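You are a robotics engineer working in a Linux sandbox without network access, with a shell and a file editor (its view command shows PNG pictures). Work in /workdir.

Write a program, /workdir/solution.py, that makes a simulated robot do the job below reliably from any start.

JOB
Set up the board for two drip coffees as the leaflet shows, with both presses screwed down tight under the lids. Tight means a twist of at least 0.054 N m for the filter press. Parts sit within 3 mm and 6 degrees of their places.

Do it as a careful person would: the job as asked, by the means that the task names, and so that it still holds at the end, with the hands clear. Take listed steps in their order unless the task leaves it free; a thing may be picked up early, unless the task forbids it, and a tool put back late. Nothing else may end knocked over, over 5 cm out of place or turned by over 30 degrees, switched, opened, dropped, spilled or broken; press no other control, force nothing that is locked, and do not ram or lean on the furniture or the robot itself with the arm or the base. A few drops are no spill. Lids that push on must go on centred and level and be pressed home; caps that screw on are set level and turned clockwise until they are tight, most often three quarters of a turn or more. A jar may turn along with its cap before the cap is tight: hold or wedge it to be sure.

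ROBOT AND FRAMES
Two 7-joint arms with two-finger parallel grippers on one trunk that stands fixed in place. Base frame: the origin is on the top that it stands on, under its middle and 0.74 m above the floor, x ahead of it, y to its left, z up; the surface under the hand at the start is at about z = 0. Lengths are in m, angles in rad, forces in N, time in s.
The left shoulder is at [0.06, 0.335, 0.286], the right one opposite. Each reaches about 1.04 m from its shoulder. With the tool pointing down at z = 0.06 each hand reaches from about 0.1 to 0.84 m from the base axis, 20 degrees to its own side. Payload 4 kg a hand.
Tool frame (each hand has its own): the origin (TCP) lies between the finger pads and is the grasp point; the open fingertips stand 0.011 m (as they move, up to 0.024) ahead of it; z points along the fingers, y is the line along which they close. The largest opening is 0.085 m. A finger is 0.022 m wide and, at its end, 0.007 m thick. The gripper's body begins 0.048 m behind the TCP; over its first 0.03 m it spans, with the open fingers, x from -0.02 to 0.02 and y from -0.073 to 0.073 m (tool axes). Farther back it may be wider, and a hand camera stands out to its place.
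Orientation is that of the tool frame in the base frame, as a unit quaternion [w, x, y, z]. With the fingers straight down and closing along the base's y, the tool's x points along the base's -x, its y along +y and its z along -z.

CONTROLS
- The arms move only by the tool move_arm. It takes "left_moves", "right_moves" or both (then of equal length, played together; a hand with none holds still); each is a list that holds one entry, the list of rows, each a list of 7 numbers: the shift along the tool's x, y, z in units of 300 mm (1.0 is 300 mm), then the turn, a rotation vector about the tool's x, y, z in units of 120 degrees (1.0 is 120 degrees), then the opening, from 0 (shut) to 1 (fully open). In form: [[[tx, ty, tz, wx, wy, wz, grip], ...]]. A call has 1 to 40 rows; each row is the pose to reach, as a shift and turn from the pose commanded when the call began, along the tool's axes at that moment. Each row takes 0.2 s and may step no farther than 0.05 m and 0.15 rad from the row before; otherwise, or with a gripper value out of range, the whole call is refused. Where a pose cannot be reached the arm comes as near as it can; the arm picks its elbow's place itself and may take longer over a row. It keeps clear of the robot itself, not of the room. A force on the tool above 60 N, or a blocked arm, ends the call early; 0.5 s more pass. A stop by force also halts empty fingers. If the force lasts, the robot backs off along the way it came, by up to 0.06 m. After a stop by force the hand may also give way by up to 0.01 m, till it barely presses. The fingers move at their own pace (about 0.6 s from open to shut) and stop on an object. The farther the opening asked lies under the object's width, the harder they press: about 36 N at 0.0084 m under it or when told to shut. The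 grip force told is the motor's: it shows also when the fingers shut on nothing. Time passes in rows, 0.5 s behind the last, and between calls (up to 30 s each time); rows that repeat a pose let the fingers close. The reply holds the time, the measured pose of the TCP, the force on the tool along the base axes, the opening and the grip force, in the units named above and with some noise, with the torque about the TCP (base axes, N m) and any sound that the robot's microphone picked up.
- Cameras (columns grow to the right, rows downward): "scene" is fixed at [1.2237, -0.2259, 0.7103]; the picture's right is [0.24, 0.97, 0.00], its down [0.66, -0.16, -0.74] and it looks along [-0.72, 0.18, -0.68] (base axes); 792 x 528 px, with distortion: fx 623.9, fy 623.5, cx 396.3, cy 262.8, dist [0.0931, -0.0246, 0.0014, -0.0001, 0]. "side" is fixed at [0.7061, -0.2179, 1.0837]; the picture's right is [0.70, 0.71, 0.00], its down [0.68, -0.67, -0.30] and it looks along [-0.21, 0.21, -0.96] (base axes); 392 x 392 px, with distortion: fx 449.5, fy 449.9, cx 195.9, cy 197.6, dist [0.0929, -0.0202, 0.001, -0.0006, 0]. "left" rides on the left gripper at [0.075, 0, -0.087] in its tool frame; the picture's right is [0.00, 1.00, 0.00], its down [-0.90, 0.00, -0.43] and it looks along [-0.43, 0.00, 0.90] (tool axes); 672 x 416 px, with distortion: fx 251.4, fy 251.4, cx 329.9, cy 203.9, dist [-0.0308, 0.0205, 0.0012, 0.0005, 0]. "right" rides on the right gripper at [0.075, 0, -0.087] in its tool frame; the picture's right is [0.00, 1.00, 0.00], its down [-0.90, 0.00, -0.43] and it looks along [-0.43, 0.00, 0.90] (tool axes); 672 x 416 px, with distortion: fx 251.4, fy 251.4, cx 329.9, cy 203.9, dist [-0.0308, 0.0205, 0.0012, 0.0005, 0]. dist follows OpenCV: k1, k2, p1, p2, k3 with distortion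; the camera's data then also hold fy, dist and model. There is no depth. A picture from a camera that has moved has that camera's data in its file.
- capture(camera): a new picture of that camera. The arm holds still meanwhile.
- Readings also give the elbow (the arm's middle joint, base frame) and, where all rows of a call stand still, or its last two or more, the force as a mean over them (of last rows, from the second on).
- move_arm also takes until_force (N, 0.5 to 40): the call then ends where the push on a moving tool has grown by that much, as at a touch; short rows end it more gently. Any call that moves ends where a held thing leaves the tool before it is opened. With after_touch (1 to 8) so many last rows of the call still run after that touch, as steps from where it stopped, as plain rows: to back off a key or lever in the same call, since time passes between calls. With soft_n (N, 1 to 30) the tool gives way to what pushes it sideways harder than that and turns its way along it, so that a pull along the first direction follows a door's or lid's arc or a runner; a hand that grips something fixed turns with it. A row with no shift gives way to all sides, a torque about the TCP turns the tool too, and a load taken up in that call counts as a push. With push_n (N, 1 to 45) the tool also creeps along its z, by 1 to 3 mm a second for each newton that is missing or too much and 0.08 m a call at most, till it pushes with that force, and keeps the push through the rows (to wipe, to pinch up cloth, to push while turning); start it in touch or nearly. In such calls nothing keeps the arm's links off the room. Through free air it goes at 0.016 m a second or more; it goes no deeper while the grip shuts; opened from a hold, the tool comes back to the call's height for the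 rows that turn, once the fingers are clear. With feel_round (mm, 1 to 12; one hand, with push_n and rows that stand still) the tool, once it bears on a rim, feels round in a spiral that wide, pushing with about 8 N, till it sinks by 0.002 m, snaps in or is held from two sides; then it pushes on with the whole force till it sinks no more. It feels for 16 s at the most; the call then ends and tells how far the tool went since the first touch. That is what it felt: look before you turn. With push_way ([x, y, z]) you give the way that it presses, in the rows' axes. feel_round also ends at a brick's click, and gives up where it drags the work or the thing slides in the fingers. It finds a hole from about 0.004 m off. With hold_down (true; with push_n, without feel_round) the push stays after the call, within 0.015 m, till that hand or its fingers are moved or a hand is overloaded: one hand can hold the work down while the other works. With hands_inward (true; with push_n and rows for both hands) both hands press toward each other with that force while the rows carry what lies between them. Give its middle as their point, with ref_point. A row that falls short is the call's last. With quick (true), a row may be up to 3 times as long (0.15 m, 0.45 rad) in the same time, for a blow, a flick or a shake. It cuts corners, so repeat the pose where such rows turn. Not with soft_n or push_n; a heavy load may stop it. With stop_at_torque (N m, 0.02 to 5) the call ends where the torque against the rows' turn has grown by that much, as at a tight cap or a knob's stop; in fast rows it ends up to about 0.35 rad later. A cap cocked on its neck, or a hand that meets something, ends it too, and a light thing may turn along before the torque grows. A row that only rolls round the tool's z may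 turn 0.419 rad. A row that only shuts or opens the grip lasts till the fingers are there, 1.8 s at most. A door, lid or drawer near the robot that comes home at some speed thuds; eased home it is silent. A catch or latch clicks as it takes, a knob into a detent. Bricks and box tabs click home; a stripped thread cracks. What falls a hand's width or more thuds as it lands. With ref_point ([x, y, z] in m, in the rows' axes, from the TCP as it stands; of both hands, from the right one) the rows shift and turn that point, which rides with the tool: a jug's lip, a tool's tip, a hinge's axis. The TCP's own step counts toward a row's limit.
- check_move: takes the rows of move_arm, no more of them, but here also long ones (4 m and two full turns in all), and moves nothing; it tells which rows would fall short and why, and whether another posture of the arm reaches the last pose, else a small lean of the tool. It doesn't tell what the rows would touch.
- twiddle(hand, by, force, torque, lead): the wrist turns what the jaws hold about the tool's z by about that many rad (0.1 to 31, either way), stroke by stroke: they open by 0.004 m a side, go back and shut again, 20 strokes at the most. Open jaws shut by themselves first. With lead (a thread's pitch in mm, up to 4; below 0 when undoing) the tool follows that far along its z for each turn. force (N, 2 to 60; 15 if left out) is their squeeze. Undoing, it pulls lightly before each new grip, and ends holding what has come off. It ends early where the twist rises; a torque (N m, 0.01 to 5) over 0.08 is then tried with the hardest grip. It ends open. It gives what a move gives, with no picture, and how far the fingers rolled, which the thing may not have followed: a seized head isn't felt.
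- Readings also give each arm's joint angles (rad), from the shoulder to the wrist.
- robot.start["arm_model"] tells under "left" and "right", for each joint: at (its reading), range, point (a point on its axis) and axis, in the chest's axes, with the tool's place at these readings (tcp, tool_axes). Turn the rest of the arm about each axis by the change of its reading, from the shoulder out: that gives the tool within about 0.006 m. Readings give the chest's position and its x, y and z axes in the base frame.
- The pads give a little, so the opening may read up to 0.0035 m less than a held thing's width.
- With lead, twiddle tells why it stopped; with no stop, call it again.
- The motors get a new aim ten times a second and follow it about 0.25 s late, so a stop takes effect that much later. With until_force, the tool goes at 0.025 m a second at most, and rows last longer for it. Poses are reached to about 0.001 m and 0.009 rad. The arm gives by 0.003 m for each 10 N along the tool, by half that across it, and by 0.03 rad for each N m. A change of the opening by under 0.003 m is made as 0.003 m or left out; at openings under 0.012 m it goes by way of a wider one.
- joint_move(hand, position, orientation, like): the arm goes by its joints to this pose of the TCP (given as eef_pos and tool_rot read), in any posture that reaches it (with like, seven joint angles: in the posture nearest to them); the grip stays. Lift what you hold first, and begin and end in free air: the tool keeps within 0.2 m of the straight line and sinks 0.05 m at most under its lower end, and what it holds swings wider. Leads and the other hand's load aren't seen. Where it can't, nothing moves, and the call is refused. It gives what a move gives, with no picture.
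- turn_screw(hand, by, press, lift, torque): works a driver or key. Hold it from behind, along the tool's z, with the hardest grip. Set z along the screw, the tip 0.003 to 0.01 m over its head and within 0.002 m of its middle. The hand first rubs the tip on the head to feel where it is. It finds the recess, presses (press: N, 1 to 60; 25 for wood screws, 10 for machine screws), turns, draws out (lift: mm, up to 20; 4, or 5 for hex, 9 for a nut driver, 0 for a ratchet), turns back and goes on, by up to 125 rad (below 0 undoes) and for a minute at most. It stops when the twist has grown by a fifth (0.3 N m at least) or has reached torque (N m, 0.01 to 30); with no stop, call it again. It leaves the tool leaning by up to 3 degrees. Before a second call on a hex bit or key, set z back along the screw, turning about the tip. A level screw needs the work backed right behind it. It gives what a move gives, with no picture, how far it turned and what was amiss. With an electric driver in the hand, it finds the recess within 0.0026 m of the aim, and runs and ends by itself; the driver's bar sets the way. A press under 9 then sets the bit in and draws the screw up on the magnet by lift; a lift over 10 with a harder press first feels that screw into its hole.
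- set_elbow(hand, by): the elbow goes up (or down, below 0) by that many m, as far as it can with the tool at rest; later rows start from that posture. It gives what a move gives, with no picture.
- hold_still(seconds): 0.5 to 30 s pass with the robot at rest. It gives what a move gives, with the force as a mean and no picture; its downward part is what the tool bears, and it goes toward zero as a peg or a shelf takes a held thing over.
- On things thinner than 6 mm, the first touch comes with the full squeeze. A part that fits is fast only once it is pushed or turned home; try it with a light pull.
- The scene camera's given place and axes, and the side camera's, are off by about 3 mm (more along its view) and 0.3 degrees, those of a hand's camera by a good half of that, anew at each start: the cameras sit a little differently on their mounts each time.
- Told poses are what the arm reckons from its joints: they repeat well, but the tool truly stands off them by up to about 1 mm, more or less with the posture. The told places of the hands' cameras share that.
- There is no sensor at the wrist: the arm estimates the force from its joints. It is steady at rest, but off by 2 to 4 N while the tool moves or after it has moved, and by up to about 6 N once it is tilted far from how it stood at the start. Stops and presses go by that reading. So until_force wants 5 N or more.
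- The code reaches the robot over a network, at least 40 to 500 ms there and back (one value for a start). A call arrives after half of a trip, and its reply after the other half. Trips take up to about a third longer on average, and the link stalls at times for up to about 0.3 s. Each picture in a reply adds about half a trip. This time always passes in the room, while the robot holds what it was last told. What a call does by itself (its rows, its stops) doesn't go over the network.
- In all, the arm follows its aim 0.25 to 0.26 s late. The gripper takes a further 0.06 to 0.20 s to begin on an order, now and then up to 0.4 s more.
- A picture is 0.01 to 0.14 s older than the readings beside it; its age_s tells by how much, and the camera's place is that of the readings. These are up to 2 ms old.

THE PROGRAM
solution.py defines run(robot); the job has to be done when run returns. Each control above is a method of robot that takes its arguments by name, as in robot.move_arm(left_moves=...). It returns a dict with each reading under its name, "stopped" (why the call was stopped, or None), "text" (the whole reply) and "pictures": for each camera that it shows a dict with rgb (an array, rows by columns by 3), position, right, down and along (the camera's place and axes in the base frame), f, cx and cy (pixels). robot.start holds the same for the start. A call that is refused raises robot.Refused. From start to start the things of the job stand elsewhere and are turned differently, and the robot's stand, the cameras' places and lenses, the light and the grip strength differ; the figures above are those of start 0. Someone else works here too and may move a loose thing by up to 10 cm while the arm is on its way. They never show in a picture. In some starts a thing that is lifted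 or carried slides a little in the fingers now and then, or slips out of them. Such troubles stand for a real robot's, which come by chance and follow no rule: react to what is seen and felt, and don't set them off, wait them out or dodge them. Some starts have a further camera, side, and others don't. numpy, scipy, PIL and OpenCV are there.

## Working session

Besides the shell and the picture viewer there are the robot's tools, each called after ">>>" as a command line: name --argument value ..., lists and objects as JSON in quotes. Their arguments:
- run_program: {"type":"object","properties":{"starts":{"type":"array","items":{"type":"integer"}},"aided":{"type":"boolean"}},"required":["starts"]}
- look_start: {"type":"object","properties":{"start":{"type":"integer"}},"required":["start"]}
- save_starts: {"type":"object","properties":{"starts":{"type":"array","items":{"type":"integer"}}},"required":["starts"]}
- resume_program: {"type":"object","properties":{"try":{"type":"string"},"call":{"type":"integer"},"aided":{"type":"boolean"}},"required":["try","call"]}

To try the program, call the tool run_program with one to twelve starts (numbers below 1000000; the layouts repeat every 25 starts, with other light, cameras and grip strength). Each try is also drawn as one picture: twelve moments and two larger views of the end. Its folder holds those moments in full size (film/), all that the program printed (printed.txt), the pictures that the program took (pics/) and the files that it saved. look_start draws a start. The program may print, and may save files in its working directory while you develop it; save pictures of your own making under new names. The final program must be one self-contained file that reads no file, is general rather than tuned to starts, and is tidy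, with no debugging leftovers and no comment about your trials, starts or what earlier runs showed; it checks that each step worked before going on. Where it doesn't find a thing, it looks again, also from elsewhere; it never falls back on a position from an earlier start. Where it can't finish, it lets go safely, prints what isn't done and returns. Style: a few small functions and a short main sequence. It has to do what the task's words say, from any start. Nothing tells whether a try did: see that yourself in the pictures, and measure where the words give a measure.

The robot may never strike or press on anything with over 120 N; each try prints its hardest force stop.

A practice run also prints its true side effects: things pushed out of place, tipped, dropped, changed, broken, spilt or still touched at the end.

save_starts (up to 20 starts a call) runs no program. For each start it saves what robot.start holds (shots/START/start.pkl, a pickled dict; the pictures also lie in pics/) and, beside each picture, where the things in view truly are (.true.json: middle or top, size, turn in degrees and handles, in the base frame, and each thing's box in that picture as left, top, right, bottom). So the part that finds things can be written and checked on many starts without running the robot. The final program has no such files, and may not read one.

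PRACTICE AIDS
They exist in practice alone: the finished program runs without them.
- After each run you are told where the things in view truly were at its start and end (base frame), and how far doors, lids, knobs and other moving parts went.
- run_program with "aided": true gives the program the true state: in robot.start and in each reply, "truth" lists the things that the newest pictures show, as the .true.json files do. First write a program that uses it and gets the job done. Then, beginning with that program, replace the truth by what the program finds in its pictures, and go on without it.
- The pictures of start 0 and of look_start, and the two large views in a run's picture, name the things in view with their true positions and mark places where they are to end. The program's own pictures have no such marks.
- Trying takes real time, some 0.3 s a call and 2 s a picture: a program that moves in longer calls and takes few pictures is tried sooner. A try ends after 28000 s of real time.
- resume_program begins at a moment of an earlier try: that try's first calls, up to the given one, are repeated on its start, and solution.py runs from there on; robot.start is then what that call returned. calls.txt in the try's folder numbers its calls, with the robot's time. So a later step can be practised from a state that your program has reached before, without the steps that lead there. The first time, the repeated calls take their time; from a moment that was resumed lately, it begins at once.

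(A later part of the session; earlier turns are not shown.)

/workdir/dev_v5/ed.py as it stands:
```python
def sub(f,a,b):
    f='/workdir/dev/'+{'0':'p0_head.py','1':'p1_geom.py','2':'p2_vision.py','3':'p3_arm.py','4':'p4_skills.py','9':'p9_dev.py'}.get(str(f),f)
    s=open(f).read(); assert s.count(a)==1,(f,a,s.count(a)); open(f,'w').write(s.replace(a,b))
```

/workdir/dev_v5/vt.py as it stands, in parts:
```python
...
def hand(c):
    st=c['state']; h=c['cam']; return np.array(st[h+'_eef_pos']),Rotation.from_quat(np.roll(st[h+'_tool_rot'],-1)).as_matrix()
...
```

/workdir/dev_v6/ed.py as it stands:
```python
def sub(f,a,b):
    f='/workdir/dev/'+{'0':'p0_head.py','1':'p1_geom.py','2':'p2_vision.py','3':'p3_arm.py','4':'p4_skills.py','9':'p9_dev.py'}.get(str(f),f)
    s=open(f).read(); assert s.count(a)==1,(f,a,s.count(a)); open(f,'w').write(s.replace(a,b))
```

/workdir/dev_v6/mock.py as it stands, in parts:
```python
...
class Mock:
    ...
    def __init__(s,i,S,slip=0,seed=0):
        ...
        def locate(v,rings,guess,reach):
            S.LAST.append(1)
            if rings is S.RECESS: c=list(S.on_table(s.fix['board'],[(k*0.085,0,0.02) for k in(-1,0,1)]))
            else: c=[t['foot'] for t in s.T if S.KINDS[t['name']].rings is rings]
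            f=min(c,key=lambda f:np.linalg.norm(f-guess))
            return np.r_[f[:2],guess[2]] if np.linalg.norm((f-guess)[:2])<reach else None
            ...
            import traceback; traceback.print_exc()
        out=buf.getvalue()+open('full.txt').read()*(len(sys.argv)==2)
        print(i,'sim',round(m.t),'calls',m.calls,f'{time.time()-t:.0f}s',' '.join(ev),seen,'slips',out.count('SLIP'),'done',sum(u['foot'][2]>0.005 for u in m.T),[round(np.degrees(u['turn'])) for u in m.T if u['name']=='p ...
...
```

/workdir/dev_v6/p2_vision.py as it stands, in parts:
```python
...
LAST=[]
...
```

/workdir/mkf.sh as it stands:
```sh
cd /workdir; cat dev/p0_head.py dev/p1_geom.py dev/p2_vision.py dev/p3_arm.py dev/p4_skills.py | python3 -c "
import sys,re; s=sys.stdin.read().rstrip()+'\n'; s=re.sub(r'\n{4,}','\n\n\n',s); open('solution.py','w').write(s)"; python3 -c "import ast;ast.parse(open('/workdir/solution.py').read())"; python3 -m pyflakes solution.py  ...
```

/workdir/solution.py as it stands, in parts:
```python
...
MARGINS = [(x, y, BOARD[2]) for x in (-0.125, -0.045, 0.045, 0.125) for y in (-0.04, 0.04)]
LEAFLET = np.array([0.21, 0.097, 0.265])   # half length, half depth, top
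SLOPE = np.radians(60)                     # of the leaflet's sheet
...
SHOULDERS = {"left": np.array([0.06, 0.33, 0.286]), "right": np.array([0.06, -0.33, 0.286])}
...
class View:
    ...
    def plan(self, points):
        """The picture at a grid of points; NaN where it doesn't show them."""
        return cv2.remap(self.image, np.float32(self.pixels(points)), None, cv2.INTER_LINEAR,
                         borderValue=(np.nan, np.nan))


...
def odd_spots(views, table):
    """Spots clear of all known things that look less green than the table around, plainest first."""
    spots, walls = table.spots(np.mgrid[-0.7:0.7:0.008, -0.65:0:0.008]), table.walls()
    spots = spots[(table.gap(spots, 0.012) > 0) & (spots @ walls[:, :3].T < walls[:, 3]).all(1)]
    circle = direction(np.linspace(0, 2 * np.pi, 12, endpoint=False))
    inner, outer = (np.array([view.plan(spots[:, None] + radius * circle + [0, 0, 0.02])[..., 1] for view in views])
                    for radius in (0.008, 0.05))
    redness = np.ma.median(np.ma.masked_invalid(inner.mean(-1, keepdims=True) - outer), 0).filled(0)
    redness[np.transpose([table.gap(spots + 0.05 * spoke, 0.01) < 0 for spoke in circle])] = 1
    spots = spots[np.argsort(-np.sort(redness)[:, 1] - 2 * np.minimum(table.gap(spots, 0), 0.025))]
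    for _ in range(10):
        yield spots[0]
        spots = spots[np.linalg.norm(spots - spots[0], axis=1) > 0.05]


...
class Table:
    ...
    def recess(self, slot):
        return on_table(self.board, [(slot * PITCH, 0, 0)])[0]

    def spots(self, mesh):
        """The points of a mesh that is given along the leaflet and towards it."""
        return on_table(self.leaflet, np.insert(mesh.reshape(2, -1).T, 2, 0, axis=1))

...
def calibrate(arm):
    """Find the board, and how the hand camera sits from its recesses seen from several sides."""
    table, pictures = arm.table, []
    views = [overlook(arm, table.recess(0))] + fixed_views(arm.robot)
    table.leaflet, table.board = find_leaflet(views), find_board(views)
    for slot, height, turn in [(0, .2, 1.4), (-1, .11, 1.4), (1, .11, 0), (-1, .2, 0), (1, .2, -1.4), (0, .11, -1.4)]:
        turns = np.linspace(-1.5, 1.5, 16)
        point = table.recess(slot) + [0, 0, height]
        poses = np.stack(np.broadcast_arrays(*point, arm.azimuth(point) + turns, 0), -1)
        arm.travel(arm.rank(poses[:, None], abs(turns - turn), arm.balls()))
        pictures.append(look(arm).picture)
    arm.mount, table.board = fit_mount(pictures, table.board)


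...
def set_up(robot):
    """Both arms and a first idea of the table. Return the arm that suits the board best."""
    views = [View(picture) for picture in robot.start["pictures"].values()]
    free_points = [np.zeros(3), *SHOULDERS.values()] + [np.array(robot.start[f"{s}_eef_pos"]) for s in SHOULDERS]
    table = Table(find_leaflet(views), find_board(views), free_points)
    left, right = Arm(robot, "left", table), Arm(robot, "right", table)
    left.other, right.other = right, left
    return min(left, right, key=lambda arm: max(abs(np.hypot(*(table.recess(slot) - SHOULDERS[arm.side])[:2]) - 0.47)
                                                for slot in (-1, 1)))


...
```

```bash
cd /workdir/dev; cat > /tmp/t2.py <<'EOF'
import sys
sys.path.insert(0,'/workdir/dev')
from ed import sub
sub(2,'''    inner, outer = (np.array([view.plan(spots[:, None] + radius * circle + [0, 0, 0.02])[..., 1] for view in views])
                    for radius in (0.008, 0.05))
''','''    inner, outer = (np.array([view.plan(spots[:, None] + ring)[..., 1] for view in views])
                    for ring in np.multiply.outer([0.008, 0.05], circle) + [0, 0, 0.02])
''')
sub(4,'''    for slot, height, turn in [(0, .2, 1.4), (-1, .11, 1.4), (1, .11, 0), (-1, .2, 0), (1, .2, -1.4), (0, .11, -1.4)]:
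''','''    for slot, height, turn in BOARD_VIEWS:
''')
sub(0,'''LEAFLET = np.array''','''# Views of the recesses that fix a hand camera: slot, height, turn of the hand.
BOARD_VIEWS = [(0, 0.2, 1.4), (-1, 0.11, 1.4), (1, 0.11, 0), (-1, 0.2, 0), (1, 0.2, -1.4), (0, 0.11, -1.4)]
LEAFLET = np.array''')
sub(4,'''    return min(left, right, key=lambda arm: max(abs(np.hypot(*(table.recess(slot) - SHOULDERS[arm.side])[:2]) - 0.47)
                                                for slot in (-1, 1)))
''','''    ends = np.array([table.recess(-1), table.recess(1)])
    return min(left, right, key=lambda arm: abs(np.hypot(*(ends - SHOULDERS[arm.side])[:, :2].T) - 0.47).max())
''')
sub('mock.py',"            S.LAST.append(1)\n","")
sub('mock.py',"+open('full.txt').read()*(len(sys.argv)==2)","")
EOF
python3 /tmp/t2.py; cd ..; sh mkf.sh; awk 'length>115{print FILENAME": "FNR": "length}' solution.py; (python3 dev/mock.py $(seq 0 12) > /tmp/m1.txt 2>&1 & python3 dev/mock.py $(seq 13 24) > /tmp/m2.txt 2>&1; wait); cat /tmp/m1.txt /tmp/m2.txt; cat dev/slips.py
```

```text
0 sim 1110 calls 965 6s gl:l10 pl:l-0 pl:l-0 pr:r30 li:r10 {'rroll3.8'} slips 0 done 11 [1440, 1440]
1 sim 1075 calls 941 6s gl:r10 ch:r30 pr:l-0 li:l20 {'rroll3.8'} slips 0 done 11 [1440, 1440]
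2 sim 1037 calls 910 5s pl:l20 ch:r38 li:r10 {'lroll3.8'} slips 0 done 11 [1440, 1440]
3 sim 1088 calls 953 7s gl:l51 ch:r-0 pr:r-0 li:r10 {'lroll3.8'} slips 0 done 11 [1440, 1440]
4 sim 1092 calls 951 8s gl:r45 pl:r10 li:l-0 li:l20 {'rroll3.8'} slips 0 done 11 [1440, 1440]
5 sim 1093 calls 949 8s gl:l10 ch:r45 pr:l0 li:l30 {'rroll3.8'} slips 0 done 11 [1440, 1440]
6 sim 1138 calls 985 9s gl:l0 pl:r10 ch:r10 pr:l30 li:l0 li:r30 {'rroll3.8'} slips 0 done 11 [1440, 1440]
7 sim 1116 calls 970 9s ti:r10 ch:r0 pr:r0 li:l10 li:l-30 {'lroll3.8'} slips 0 done 11 [1440, 1440]
8 sim 1166 calls 1008 10s gl:r51 pl:r0 pl:l30 ch:r10 li:r-0 li:l20 {'lroll3.8'} slips 0 done 11 [1440, 1440]
9 sim 1142 calls 983 12s gl:l0 gl:r10 ch:r20 pr:l-0 li:l-0 {'rroll3.8'} slips 0 done 11 [1440, 1440]
10 sim 1062 calls 925 7s pl:l-0 ch:l10 li:l30 {'rroll3.8'} slips 0 done 11 [1440, 1440]
11 sim 1080 calls 943 8s ti:l0 pl:l0 pr:l10 li:r20 {'rroll3.8'} slips 0 done 11 [1440, 1440]
12 sim 1071 calls 938 7s pl:r-0 pl:l10 pr:l10 li:r-0 {'lroll3.8'} slips 0 done 11 [1440, 1440]
13 sim 1073 calls 941 6s gl:r38 pl:l10 pr:r-0 li:l30 {'lroll3.8'} slips 0 done 11 [1440, 1440]
14 sim 1069 calls 935 6s ch:r20 pr:l20 li:l0 li:r30 {'rroll3.8'} slips 0 done 11 [1440, 1440]
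15 sim 1207 calls 1037 8s ti:l-0 gl:l-0 pl:l0 ch:l-0 pr:l-0 li:l-0 li:r-10 {'rroll3.8', 'rroll2.5'} slips 0 done 11 [1440, 1440]
16 sim 1072 calls 936 7s ti:l0 pl:l0 ch:r45 pr:r20 {'rroll3.8'} slips 0 done 11 [1440, 1440]
17 sim 1051 calls 917 8s gl:r-0 pl:l-10 li:l-30 {'lroll3.8'} slips 0 done 11 [1440, 1440]
18 sim 1249 calls 1034 11s gl:l-0 gl:l-10 pl:l0 pr:l0 li:l-0 {'rroll3.8'} slips 0 done 11 [1440, 1440]
19 sim 1068 calls 939 7s ti:l10 pl:r-0 ch:l51 li:r20 {'lroll3.8'} slips 0 done 11 [1440, 1440]
20 sim 1108 calls 970 8s pl:r-0 pl:l38 ch:r30 pr:r-0 li:l10 {'lroll3.8'} slips 0 done 11 [1440, 1440]
21 sim 1219 calls 1040 10s gl:l-0 pl:r-10 pl:r10 li:l-0 li:l-0 {'rroll3.8', 'rroll2.0'} slips 0 done 11 [1440, 1440]
22 sim 1105 calls 963 9s gl:r10 pl:l0 ch:l0 pr:r30 li:r38 {'rroll3.8'} slips 0 done 11 [1440, 1440]
23 sim 1071 calls 936 8s gl:r10 ch:r30 pr:r38 li:l38 {'rroll3.8'} slips 0 done 11 [1440, 1440]
24 sim 1018 calls 896 7s gl:l30 pl:r10 {'rroll3.8'} slips 0 done 11 [1440, 1440]
import pickle,glob,sys,numpy as np
for f in sorted(glob.glob('/workdir/runs/%s/log.pkl'%(sys.argv[1] if len(sys.argv)>1 else '0[23]*'))):
    L=pickle.load(open(f,'rb')); tg=None
    for i,e in enumerate(L):
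        r=e['reply']; tags=[t.split(':')[0] for t in e['tags']]
        if tags[:2]==['grip','pick']: tg=r.get('time_s'); pg=i
        if 'held thing left' in r.get('text',''):
            h=e['side'][0] if e['side'] else e['kw']['hand']; p=np.array(r[h+'_eef_pos'])
            T0=[t for t in L[pg]['reply'].get('truth',[])]; g=np.array(L[pg]['reply'][h+'_eef_pos'])
            if not T0: continue
            held=min((t for t in T0 if 'board' not in t['name']),key=lambda t:np.hypot(*(np.array(t['centre'][:2])-g[:2])))
            others=[np.array(t['centre']) for t in T0 if t['name']==held['name'] and t is not held]
            allo=[np.array(t['centre']) for x in L[max(0,pg-200):pg] for t in x['reply'].get('truth',[]) if t['name']==held['name'] and np.linalg.norm(np.array(t['centre'])-held['centre'])>0.02]
            end=None
            for x in L[i+3:i+50]:
                for t in x['reply'].get('truth',[]):
                    if t['name']==held['name'] and all(np.linalg.norm(np.array(t['centre'])-o)>0.004 for o in allo[-30:]) and end is None: end=t
            print(f.split('/')[-2],e['n'],held['name'].split()[-1],[t for t in tags if t not in('move','go')][:3],'dt %.1f'%(r['time_s']-tg),'from',g.round(2),'at',p.round(2),'->',end and (end['centre'],end['tilt'],round(float(np.hypot(*(np.array(end['centre'][:2])-p[:2]))),2)))
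```

```bash
cd /workdir; cp solution.py final_v1.py; md5sum solution.py
```

```text
80f686abac4b5e3ed7abf77cb7725743  solution.py
```

>>> run_program --starts '[100,101,102,103,104,105,106,107,108,109,110,111]'

```text
start 100: the program ran to its end; ended at 1504 s after 1133 calls; force stops 0; side effects: none; picture: runs/040_start100/film.png
truly, at the start (base frame, m): coffee serving board middle [0.473, -0.076, 0.01], turned 7.0 degrees; coffee glass middle [0.315, 0.114, 0.036], turned -118.0 degrees; drip plate middle [0.209, -0.133, 0.009], turned 119.0 degrees; filter chamber middle [0.436, 0.058, 0.028], turned 36.0 degrees; filter lid middle [0.075, 0.132, 0.017], turned -52.0 degrees; coffee glass middle [0.779, 0.133, 0.036], turned 116.0 degrees; drip plate middle [0.703, 0.037, 0.009], turned 3.0 degrees; filter chamber middle [0.582, -0.196, 0.028], turned 168.0 degrees; filter lid middle [0.764, -0.133, 0.017], turned -178.0 degrees; condensed milk tin middle [0.618, 0.098, 0.023], turned -72.0 degrees; filter press middle [0.172, 0.119, 0.023], turned 132.0 degrees; filter press middle [0.841, -0.037, 0.023], turned 134.0 degrees; drip coffee leaflet middle [0.463, 0.305, 0.133], turned 6.0 degrees
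truly, at the end (base frame, m): coffee serving board middle [0.473, -0.076, 0.01], turned 7.0 degrees; coffee glass middle [0.558, -0.066, 0.048], turned -154.0 degrees; drip plate middle [0.558, -0.067, 0.087], turned 81.0 degrees; filter chamber middle [0.558, -0.066, 0.114], turned 7.0 degrees; filter lid middle [0.557, -0.066, 0.152], turned -112.0 degrees; coffee glass middle [0.389, -0.087, 0.048], turned 45.0 degrees; drip plate middle [0.388, -0.087, 0.087], turned -70.0 degrees; filter chamber middle [0.388, -0.086, 0.114], turned -173.0 degrees; filter lid middle [0.389, -0.087, 0.152], turned -157.0 degrees; condensed milk tin middle [0.472, -0.076, 0.035], turned -71.0 degrees; filter press middle [0.388, -0.086, 0.127], turned 99.0 degrees; filter press middle [0.558, -0.066, 0.127], turned 142.0 degrees
Trouble: the right arm was stopped on its way
Trouble: the right arm was stopped on its way

start 101: the program ran to its end; ended at 1243 s after 930 calls; force stops 0; side effects: none; picture: runs/040_start101/film.png
truly, at the start (base frame, m): coffee serving board middle [0.51, -0.113, 0.01], turned -11.0 degrees; coffee glass middle [0.512, 0.083, 0.036], turned 170.0 degrees; drip plate middle [0.302, 0.048, 0.009], turned 3.0 degrees; filter chamber middle [0.258, -0.126, 0.028], turned 40.0 degrees; filter lid middle [0.116, 0.031, 0.017], turned -143.0 degrees; coffee glass middle [0.708, -0.03, 0.036], turned 160.0 degrees; drip plate middle [0.662, -0.245, 0.009], turned 91.0 degrees; filter chamber middle [0.88, -0.154, 0.028], turned -54.0 degrees; filter lid middle [0.802, 0.038, 0.017], turned 122.0 degrees; condensed milk tin middle [0.417, 0.03, 0.023], turned 141.0 degrees; filter press middle [0.148, -0.056, 0.023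], turned 105.0 degrees; filter press middle [0.678, 0.079, 0.023], turned -61.0 degrees; drip coffee leaflet middle [0.554, 0.295, 0.133], turned -1.0 degrees
truly, at the end (base frame, m): coffee serving board middle [0.51, -0.113, 0.01], turned -11.0 degrees; coffee glass middle [0.594, -0.128, 0.048], turned 142.0 degrees; drip plate middle [0.593, -0.129, 0.087], turned -42.0 degrees; filter chamber middle [0.593, -0.128, 0.114], turned -11.0 degrees; filter lid middle [0.593, -0.128, 0.152], turned -175.0 degrees; coffee glass middle [0.427, -0.096, 0.048], turned 164.0 degrees; drip plate middle [0.426, -0.096, 0.087], turned 132.0 degrees; filter chamber middle [0.426, -0.097, 0.114], turned -11.0 degrees; filter lid middle [0.425, -0.097, 0.152], turned 63.0 degrees; filter press middle [0.426, -0.097, 0.127], turned -119.0 degrees

start 102: the program ran to its end; ended at 1279 s after 910 calls; force stops 0; side effects: none; picture: runs/040_start102/film.png
truly, at the start (base frame, m): coffee serving board middle [0.5, 0.065, 0.01], turned -180.0 degrees; coffee glass middle [0.449, -0.122, 0.036], turned 73.0 degrees; drip plate middle [0.833, 0.219, 0.009], turned -110.0 degrees; filter chamber middle [0.915, -0.084, 0.028], turned -162.0 degrees; filter lid middle [0.745, -0.09, 0.017], turned 160.0 degrees; coffee glass middle [0.319, 0.168, 0.036], turned -98.0 degrees; drip plate middle [0.262, 0.044, 0.009], turned -91.0 degrees; filter chamber middle [0.315, -0.084, 0.028], turned -146.0 degrees; filter lid middle [0.151, -0.107, 0.017], turned -109.0 degrees; condensed milk tin middle [0.687, 0.185, 0.023], turned -138.0 degrees; filter press middle [0.72, 0.097, 0.023], turned -163.0 degrees; filter press middle [0.286, -0.238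, 0.023], turned 45.0 degrees; drip coffee leaflet middle [0.572, -0.298, 0.133], turned -174.0 degrees
truly, at the end (base frame, m): coffee serving board middle [0.5, 0.065, 0.01], turned 180.0 degrees; coffee glass middle [0.585, 0.065, 0.048], turned 94.0 degrees; drip plate middle [0.416, 0.066, 0.087], turned 133.0 degrees; filter chamber middle [0.416, 0.065, 0.114], turned 0.0 degrees; filter lid middle [0.416, 0.065, 0.152], turned -137.0 degrees; coffee glass middle [0.416, 0.065, 0.048], turned -106.0 degrees; drip plate middle [0.585, 0.066, 0.087], turned -60.0 degrees; filter chamber middle [0.586, 0.066, 0.114], turned -179.0 degrees; filter lid middle [0.586, 0.065, 0.152], turned -56.0 degrees; condensed milk tin middle [0.501, 0.065, 0.035], turned -156.0 degrees; filter press middle [0.586, 0.066, 0.127], turned -170.0 degrees; filter press middle [0.416, 0.065, 0.127], turned 77.0 degrees
Trouble: the right arm was stopped on its way

start 103: the program ran to its end; ended at 1377 s after 931 calls; force stops 0; side effects: none; picture: runs/040_start103/film.png
truly, at the start (base frame, m): coffee serving board middle [0.493, 0.138, 0.01], turned -176.0 degrees; coffee glass middle [0.952, -0.005, 0.036], turned -66.0 degrees; drip plate middle [0.713, 0.046, 0.009], turned -27.0 degrees; filter chamber middle [0.515, -0.004, 0.028], turned 8.0 degrees; filter lid middle [0.77, -0.124, 0.017], turned -79.0 degrees; coffee glass middle [0.327, 0.248, 0.036], turned -104.0 degrees; drip plate middle [0.236, -0.006, 0.009], turned -97.0 degrees; filter chamber middle [0.162, 0.222, 0.028], turned 57.0 degrees; filter lid middle [0.114, -0.093, 0.017], turned -175.0 degrees; condensed milk tin middle [0.386, 0.012, 0.023], turned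 131.0 degrees; filter press middle [0.672, -0.171, 0.023], turned 28.0 degrees; filter press middle [0.422, -0.147, 0.023], turned -68.0 degrees; drip coffee leaflet middle [0.469, -0.327, 0.133], turned -179.0 degrees
truly, at the end (base frame, m): coffee serving board middle [0.493, 0.138, 0.01], turned -176.0 degrees; coffee glass middle [0.408, 0.132, 0.048], turned -31.0 degrees; drip plate middle [0.577, 0.145, 0.087], turned -31.0 degrees; filter chamber middle [0.578, 0.145, 0.114], turned 5.0 degrees; filter lid middle [0.409, 0.132, 0.152], turned -16.0 degrees; coffee glass middle [0.577, 0.145, 0.048], turned -109.0 degrees; drip plate middle [0.408, 0.133, 0.087], turned -64.0 degrees; filter chamber middle [0.409, 0.132, 0.114], turned -175.0 degrees; filter lid middle [0.578, 0.145, 0.152], turned -111.0 degrees; condensed milk tin middle [0.493, 0.138, 0.035], turned 151.0 degrees; filter press middle [0.409, 0.132, 0.127], turned 99.0 degrees; filter press middle [0.578, 0.145, 0.127], turned -32.0 degrees

start 104: the program ran to its end; ended at 1349 s after 964 calls; force stops 0; side effects: none; picture: runs/040_start104/film.png
truly, at the start (base frame, m): coffee serving board middle [0.441, -0.133, 0.01], turned 177.0 degrees; coffee glass middle [0.208, 0.125, 0.036], turned 71.0 degrees; drip plate middle [0.049, 0.112, 0.009], turned 16.0 degrees; filter chamber middle [0.311, -0.275, 0.028], turned 95.0 degrees; filter lid middle [0.169, -0.151, 0.017], turned 152.0 degrees; coffee glass middle [0.935, -0.048, 0.036], turned -121.0 degrees; drip plate middle [0.722, -0.016, 0.009], turned 131.0 degrees; filter chamber middle [0.648, -0.197, 0.028], turned 96.0 degrees; filter lid middle [0.829, 0.12, 0.017], turned 60.0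 degrees; condensed milk tin middle [0.535, 0.149, 0.023], turned -10.0 degrees; filter press middle [0.346, 0.125, 0.023], turned -180.0 degrees; filter press middle [0.59, 0.026, 0.023], turned 78.0 degrees; drip coffee leaflet middle [0.474, 0.309, 0.133], turned -1.0 degrees
truly, at the end (base frame, m): coffee serving board middle [0.441, -0.133, 0.01], turned 177.0 degrees; coffee glass middle [0.358, -0.129, 0.048], turned 30.0 degrees; drip plate middle [0.357, -0.13, 0.087], turned -53.0 degrees; filter chamber middle [0.356, -0.129, 0.114], turned -2.0 degrees; filter lid middle [0.356, -0.129, 0.152], turned 148.0 degrees; coffee glass middle [0.527, -0.138, 0.048], turned -124.0 degrees; drip plate middle [0.527, -0.138, 0.087], turned 109.0 degrees; filter chamber middle [0.526, -0.137, 0.114], turned -2.0 degrees; filter lid middle [0.526, -0.138, 0.152], turned 14.0 degrees; condensed milk tin middle [0.441, -0.133, 0.035], turned -27.0 degrees; filter press middle [0.356, -0.129, 0.127], turned 157.0 degrees; filter press middle [0.526, -0.137, 0.127], turned 68.0 degrees

start 105: the program ran to its end; ended at 1892 s after 1109 calls; force stops 0; side effects: ph glass0 is still touched; picture: runs/040_start105/film.png
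truly, at the start (base frame, m): coffee serving board middle [0.503, -0.044, 0.01], turned -1.0 degrees; coffee glass middle [0.3, -0.197, 0.036], turned -158.0 degrees; drip plate middle [0.106, 0.137, 0.009], turned -143.0 degrees; filter chamber middle [0.291, -0.01, 0.028], turned -162.0 degrees; filter lid middle [0.442, 0.11, 0.017], turned -10.0 degrees; coffee glass middle [0.738, 0.104, 0.036], turned -157.0 degrees; drip plate middle [0.753, -0.209, 0.009], turned 87.0 degrees; filter chamber middle [0.983, -0.137, 0.028], turned -148.0 degrees; filter lid middle [0.887, 0.092, 0.017], turned -66.0 degrees; condensed milk tin middle [0.393, -0.21, 0.023], turned 10.0 degrees; filter press middle [0.141, -0.2, 0.023], turned -59.0 degrees; filter press middle [0.611, 0.093, 0.023], turned -30.0 degrees; drip coffee leaflet middle [0.441, 0.318, 0.133], turned 2.0 degrees
truly, at the end (base frame, m): coffee serving board middle [0.503, -0.044, 0.01], turned -1.0 degrees; coffee glass middle [0.626, -0.096, 0.229], turned 149.0 degrees; drip plate middle [0.09, 0.13, 0.009], turned -126.0 degrees; filter chamber middle [0.291, -0.01, 0.028], turned -162.0 degrees; filter lid middle [0.442, 0.11, 0.017], turned -10.0 degrees; coffee glass middle [0.417, -0.043, 0.048], turned -173.0 degrees; drip plate middle [0.753, -0.209, 0.009], turned 87.0 degrees; filter chamber middle [0.983, -0.137, 0.028], turned -148.0 degrees; filter lid middle [0.887, 0.092, 0.017], turned -66.0 degrees; condensed milk tin middle [0.502, -0.043, 0.035], turned 22.0 degrees; filter press middle [0.141, -0.2, 0.023], turned -59.0 degrees; filter press middle [0.611, 0.093, 0.023], turned -30.0 degrees
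Trouble: the right arm was stopped on its way
Trouble: the right arm was stopped on its way
Trouble: a glass did not go into its place
Trouble: the right arm was stopped on its way
Trouble: the right arm finds no way
Trouble: the right arm finds no way
Trouble: the right arm finds no way
Trouble: the right arm finds no way
Trouble: the right arm finds no way
Stopped, as there was too much trouble. Not done: glass, plate, plate, chamber, chamber, press, press, lid, lid

start 106: the program ran to its end; ended at 1531 s after 993 calls; force stops 0; side effects: none; picture: runs/040_start106/film.png
truly, at the start (base frame, m): coffee serving board middle [0.493, -0.064, 0.01], turned -167.0 degrees; coffee glass middle [0.449, 0.098, 0.036], turned 112.0 degrees; drip plate middle [0.317, -0.257, 0.009], turned -150.0 degrees; filter chamber middle [0.223, 0.02, 0.028], turned -147.0 degrees; filter lid middle [0.044, -0.141, 0.017], turned 139.0 degrees; coffee glass middle [0.72, 0.1, 0.036], turned -146.0 degrees; drip plate middle [0.779, -0.262, 0.009], turned -71.0 degrees; filter chamber middle [0.71, -0.019, 0.028], turned 40.0 degrees; filter lid middle [0.873, -0.044, 0.017], turned -97.0 degrees; condensed milk tin middle [0.575, 0.092, 0.023], turned -29.0 degrees; filter press middle [0.092, 0.044, 0.023], turned -76.0 degrees; filter press middle [0.856, 0.074, 0.023], turned -82.0 degrees; drip coffee leaflet middle [0.586, 0.301, 0.133], turned 0.0 degrees
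truly, at the end (base frame, m): coffee serving board middle [0.493, -0.064, 0.01], turned -167.0 degrees; coffee glass middle [0.41, -0.083, 0.048], turned 96.0 degrees; drip plate middle [0.41, -0.084, 0.087], turned -126.0 degrees; filter chamber middle [0.41, -0.083, 0.114], turned -166.0 degrees; filter lid middle [0.41, -0.084, 0.152], turned 134.0 degrees; coffee glass middle [0.575, -0.044, 0.048], turned 172.0 degrees; drip plate middle [0.575, -0.045, 0.087], turned -58.0 degrees; filter chamber middle [0.576, -0.044, 0.114], turned 13.0 degrees; filter lid middle [0.575, -0.044, 0.152], turned -87.0 degrees; condensed milk tin middle [0.493, -0.064, 0.035], turned -36.0 degrees; filter press middle [0.41, -0.083, 0.127], turned -92.0 degrees; filter press middle [0.576, -0.044, 0.127], turned -69.0 degrees

start 107: the program ran to its end; ended at 1442 s after 1023 calls; force stops 0; side effects: none; picture: runs/040_start107/film.png
truly, at the start (base frame, m): coffee serving board middle [0.409, 0.097, 0.01], turned -172.0 degrees; coffee glass middle [0.533, -0.069, 0.036], turned -73.0 degrees; drip plate middle [0.617, 0.1, 0.009], turned 179.0 degrees; filter chamber middle [0.625, 0.232, 0.028], turned 95.0 degrees; filter lid middle [0.773, 0.058, 0.017], turned 173.0 degrees; coffee glass middle [0.139, 0.05, 0.036], turned -81.0 degrees; drip plate middle [0.193, -0.101, 0.009], turned 92.0 degrees; filter chamber middle [-0.077, -0.123, 0.028], turned -111.0 degrees; filter lid middle [0.076, 0.209, 0.017], turned -72.0 degrees; condensed milk tin middle [0.757, -0.062, 0.023], turned -95.0 degrees; filter press middle [0.675, -0.046, 0.023], turned 170.0 degrees; filter press middle [0.343, -0.043, 0.023], turned 47.0 degrees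; drip coffee leaflet middle [0.426, -0.279, 0.133], turned -180.0 degrees
truly, at the end (base frame, m): coffee serving board middle [0.409, 0.097, 0.01], turned -172.0 degrees; coffee glass middle [0.495, 0.109, 0.048], turned -64.0 degrees; drip plate middle [0.494, 0.109, 0.087], turned 170.0 degrees; filter chamber middle [0.493, 0.109, 0.114], turned -171.0 degrees; filter lid middle [0.494, 0.109, 0.152], turned 167.0 degrees; coffee glass middle [0.326, 0.085, 0.048], turned -19.0 degrees; drip plate middle [0.325, 0.085, 0.087], turned 114.0 degrees; filter chamber middle [0.325, 0.085, 0.114], turned -172.0 degrees; filter lid middle [0.325, 0.085, 0.152], turned -32.0 degrees; condensed milk tin middle [0.41, 0.097, 0.035], turned -73.0 degrees; filter press middle [0.325, 0.085, 0.127], turned -120.0 degrees; filter press middle [0.493, 0.109, 0.127], turned 73.0 degrees
Trouble: the right arm was stopped on its way
Trouble: the right arm was stopped on its way

start 108: the program ran to its end; ended at 1288 s after 964 calls; force stops 0; side effects: none; picture: runs/040_start108/film.png
truly, at the start (base frame, m): coffee serving board middle [0.496, 0.142, 0.01], turned 154.0 degrees; coffee glass middle [0.995, -0.072, 0.036], turned 12.0 degrees; drip plate middle [0.898, 0.229, 0.009], turned -179.0 degrees; filter chamber middle [0.736, -0.08, 0.028], turned -15.0 degrees; filter lid middle [0.817, 0.015, 0.017], turned 97.0 degrees; coffee glass middle [0.582, -0.078, 0.036], turned 15.0 degrees; drip plate middle [0.25, 0.195, 0.009], turned 149.0 degrees; filter chamber middle [0.179, -0.004, 0.028], turned 95.0 degrees; filter lid middle [0.075, 0.19, 0.017], turned -156.0 degrees; condensed milk tin middle [0.463, -0.049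, 0.023], turned 169.0 degrees; filter press middle [0.697, 0.111, 0.023], turned 71.0 degrees; filter press middle [0.461, -0.147, 0.023], turned 76.0 degrees; drip coffee leaflet middle [0.437, -0.314, 0.133], turned -178.0 degrees
truly, at the end (base frame, m): coffee serving board middle [0.496, 0.142, 0.01], turned 154.0 degrees; coffee glass middle [0.42, 0.179, 0.048], turned 26.0 degrees; drip plate middle [0.419, 0.179, 0.087], turned 169.0 degrees; filter chamber middle [0.419, 0.178, 0.114], turned -25.0 degrees; filter lid middle [0.419, 0.179, 0.152], turned 97.0 degrees; coffee glass middle [0.573, 0.106, 0.048], turned 26.0 degrees; drip plate middle [0.573, 0.105, 0.087], turned 155.0 degrees; filter chamber middle [0.573, 0.105, 0.114], turned 155.0 degrees; filter lid middle [0.573, 0.105, 0.152], turned -71.0 degrees; condensed milk tin middle [0.497, 0.142, 0.035], turned -172.0 degrees; filter press middle [0.419, 0.178, 0.127], turned 68.0 degrees; filter press middle [0.573, 0.105, 0.127], turned 102.0 degrees

start 109: the program ran to its end; ended at 1351 s after 899 calls; force stops 0; side effects: none; picture: runs/040_start109/film.png
truly, at the start (base frame, m): coffee serving board middle [0.281, 0.109, 0.01], turned -178.0 degrees; coffee glass middle [0.674, 0.063, 0.036], turned 136.0 degrees; drip plate middle [0.488, 0.239, 0.009], turned 130.0 degrees; filter chamber middle [0.779, 0.025, 0.028], turned -36.0 degrees; filter lid middle [0.662, -0.108, 0.017], turned 27.0 degrees; coffee glass middle [-0.145, -0.065, 0.036], turned 110.0 degrees; drip plate middle [0.177, -0.108, 0.009], turned 20.0 degrees; filter chamber middle [0.32, -0.061, 0.028], turned -179.0 degrees; filter lid middle [-0.088, 0.081, 0.017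], turned 120.0 degrees; condensed milk tin middle [0.462, -0.041, 0.023], turned 113.0 degrees; filter press middle [0.592, 0.152, 0.023], turned 26.0 degrees; filter press middle [-0.013, 0.178, 0.023], turned -7.0 degrees; drip coffee leaflet middle [0.405, -0.306, 0.133], turned -174.0 degrees
truly, at the end (base frame, m): coffee serving board middle [0.281, 0.109, 0.01], turned -178.0 degrees; coffee glass middle [0.366, 0.112, 0.048], turned 129.0 degrees; drip plate middle [0.196, 0.107, 0.087], turned 138.0 degrees; filter chamber middle [0.366, 0.111, 0.114], turned 2.0 degrees; filter lid middle [0.196, 0.107, 0.152], turned 80.0 degrees; coffee glass middle [0.196, 0.107, 0.048], turned 15.0 degrees; drip plate middle [0.365, 0.111, 0.087], turned 13.0 degrees; filter chamber middle [0.197, 0.107, 0.114], turned -178.0 degrees; filter lid middle [0.366, 0.11, 0.152], turned -52.0 degrees; condensed milk tin middle [0.281, 0.109, 0.035], turned 141.0 degrees; filter press middle [0.366, 0.111, 0.127], turned 21.0 degrees; filter press middle [0.197, 0.107, 0.127], turned -38.0 degrees

start 110: the program ran to its end; ended at 1197 s after 872 calls; force stops 0; side effects: none; picture: runs/040_start110/film.png
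truly, at the start (base frame, m): coffee serving board middle [0.567, -0.094, 0.01], turned -6.0 degrees; coffee glass middle [0.313, -0.133, 0.036], turned -144.0 degrees; drip plate middle [0.179, -0.183, 0.009], turned -30.0 degrees; filter chamber middle [0.313, 0.071, 0.028], turned -174.0 degrees; filter lid middle [0.15, -0.075, 0.017], turned -118.0 degrees; coffee glass middle [0.533, 0.038, 0.036], turned 91.0 degrees; drip plate middle [0.735, -0.272, 0.009], turned -178.0 degrees; filter chamber middle [0.757, 0.025, 0.028], turned -22.0 degrees; filter lid middle [0.862, 0.05, 0.017], turned 152.0 degrees; condensed milk tin middle [0.199, 0.137, 0.023], turned 128.0 degrees; filter press middle [0.02, 0.14, 0.023], turned 149.0 degrees; filter press middle [0.61, 0.021, 0.023], turned -39.0 degrees; drip coffee leaflet middle [0.51, 0.304, 0.133], turned 7.0 degrees
truly, at the end (base frame, m): coffee serving board middle [0.567, -0.094, 0.01], turned -6.0 degrees; coffee glass middle [0.484, -0.085, 0.048], turned -156.0 degrees; drip plate middle [0.652, -0.102, 0.087], turned -79.0 degrees; filter chamber middle [0.483, -0.085, 0.114], turned 174.0 degrees; filter lid middle [0.482, -0.085, 0.152], turned -159.0 degrees; coffee glass middle [0.653, -0.102, 0.048], turned 77.0 degrees; drip plate middle [0.483, -0.084, 0.087], turned -160.0 degrees; filter chamber middle [0.651, -0.102, 0.114], turned 174.0 degrees; filter lid middle [0.651, -0.103, 0.152], turned 91.0 degrees; condensed milk tin middle [0.568, -0.094, 0.035], turned 80.0 degrees; filter press middle [0.651, -0.102, 0.127], turned 74.0 degrees; filter press middle [0.483, -0.085, 0.127], turned -43.0 degrees

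start 111: the program ran to its end; ended at 1138 s after 887 calls; force stops 0; side effects: none; picture: runs/040_start111/film.png
truly, at the start (base frame, m): coffee serving board middle [0.462, -0.13, 0.01], turned 6.0 degrees; coffee glass middle [0.184, -0.097, 0.036], turned -122.0 degrees; drip plate middle [0.432, 0.095, 0.009], turned 23.0 degrees; filter chamber middle [0.281, 0.02, 0.028], turned 63.0 degrees; filter lid middle [0.17, 0.003, 0.017], turned -72.0 degrees; coffee glass middle [0.534, 0.026, 0.036], turned -84.0 degrees; drip plate middle [0.672, 0.037, 0.009], turned 135.0 degrees; filter chamber middle [0.713, -0.104, 0.028], turned -160.0 degrees; filter lid middle [0.836, -0.165, 0.017], turned -50.0 degrees; condensed milk tin middle [0.278, -0.275, 0.023], turned -118.0 degrees; filter press middle [0.304, 0.138, 0.023], turned -1.0 degrees; filter press middle [0.779, 0.158, 0.023], turned -39.0 degrees; drip coffee leaflet middle [0.426, 0.307, 0.133], turned 0.0 degrees
truly, at the end (base frame, m): coffee serving board middle [0.462, -0.13, 0.01], turned 6.0 degrees; coffee glass middle [0.376, -0.139, 0.048], turned -157.0 degrees; drip plate middle [0.546, -0.122, 0.087], turned -12.0 degrees; filter chamber middle [0.376, -0.138, 0.114], turned 5.0 degrees; filter lid middle [0.547, -0.121, 0.152], turned -121.0 degrees; coffee glass middle [0.547, -0.122, 0.048], turned -102.0 degrees; drip plate middle [0.377, -0.139, 0.087], turned 108.0 degrees; filter chamber middle [0.547, -0.121, 0.114], turned -173.0 degrees; filter lid middle [0.376, -0.138, 0.152], turned -32.0 degrees; condensed milk tin middle [0.462, -0.13, 0.035], turned -154.0 degrees; filter press middle [0.547, -0.121, 0.127], turned -39.0 degrees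; filter press middle [0.376, -0.138, 0.127], turned -96.0 degrees
```

View /workdir/runs/040_start105/film.png

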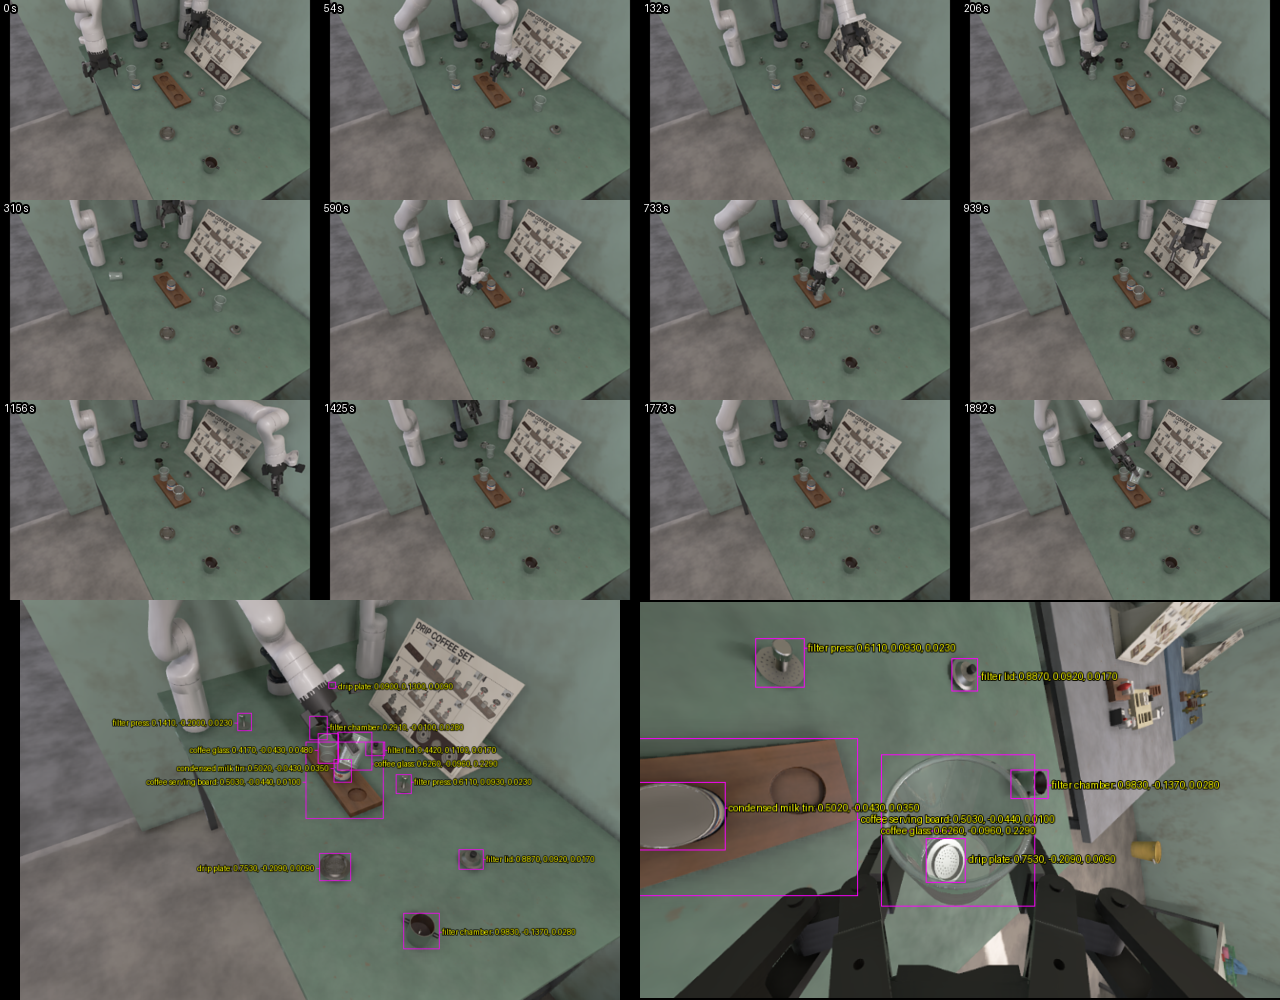

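View /workdir/runs/040_start101/film.png

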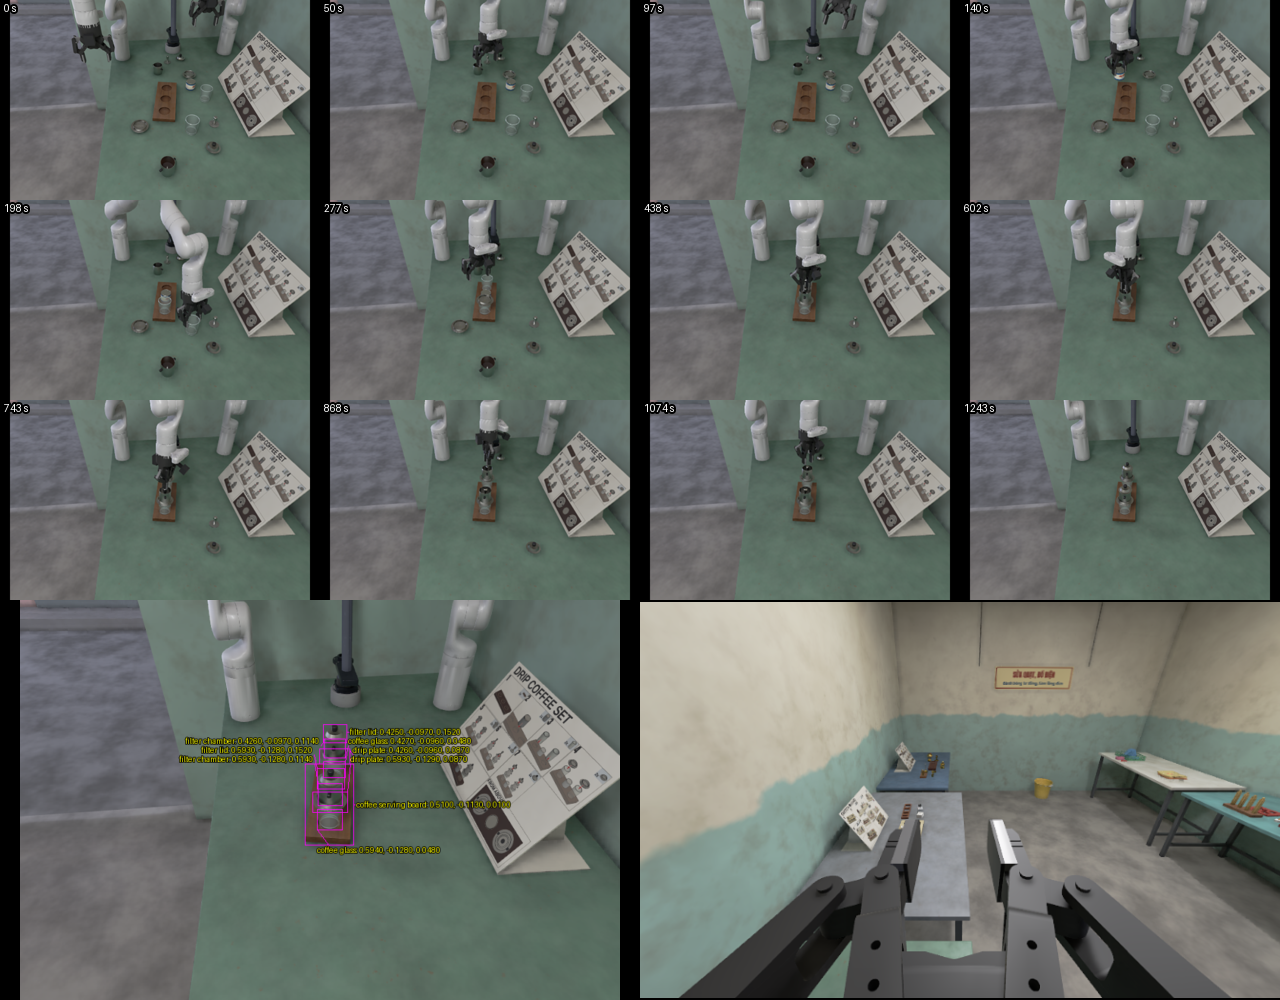

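```bash
cd /workdir/runs/040_start105; ls; wc -l calls.txt; head -5 calls.txt; ls pics | wc -l; grep -n -i -E "stop|left the|refus" calls.txt | head -40
```

```text
calls.txt
film
film.png
pics
printed.txt
solution.py
1024 calls.txt
1 11.4 s joint_move
2 14.0 s joint_move
3 17.2 s joint_move
4 17.5 s check_move
5 26.1 s joint_move
418
```

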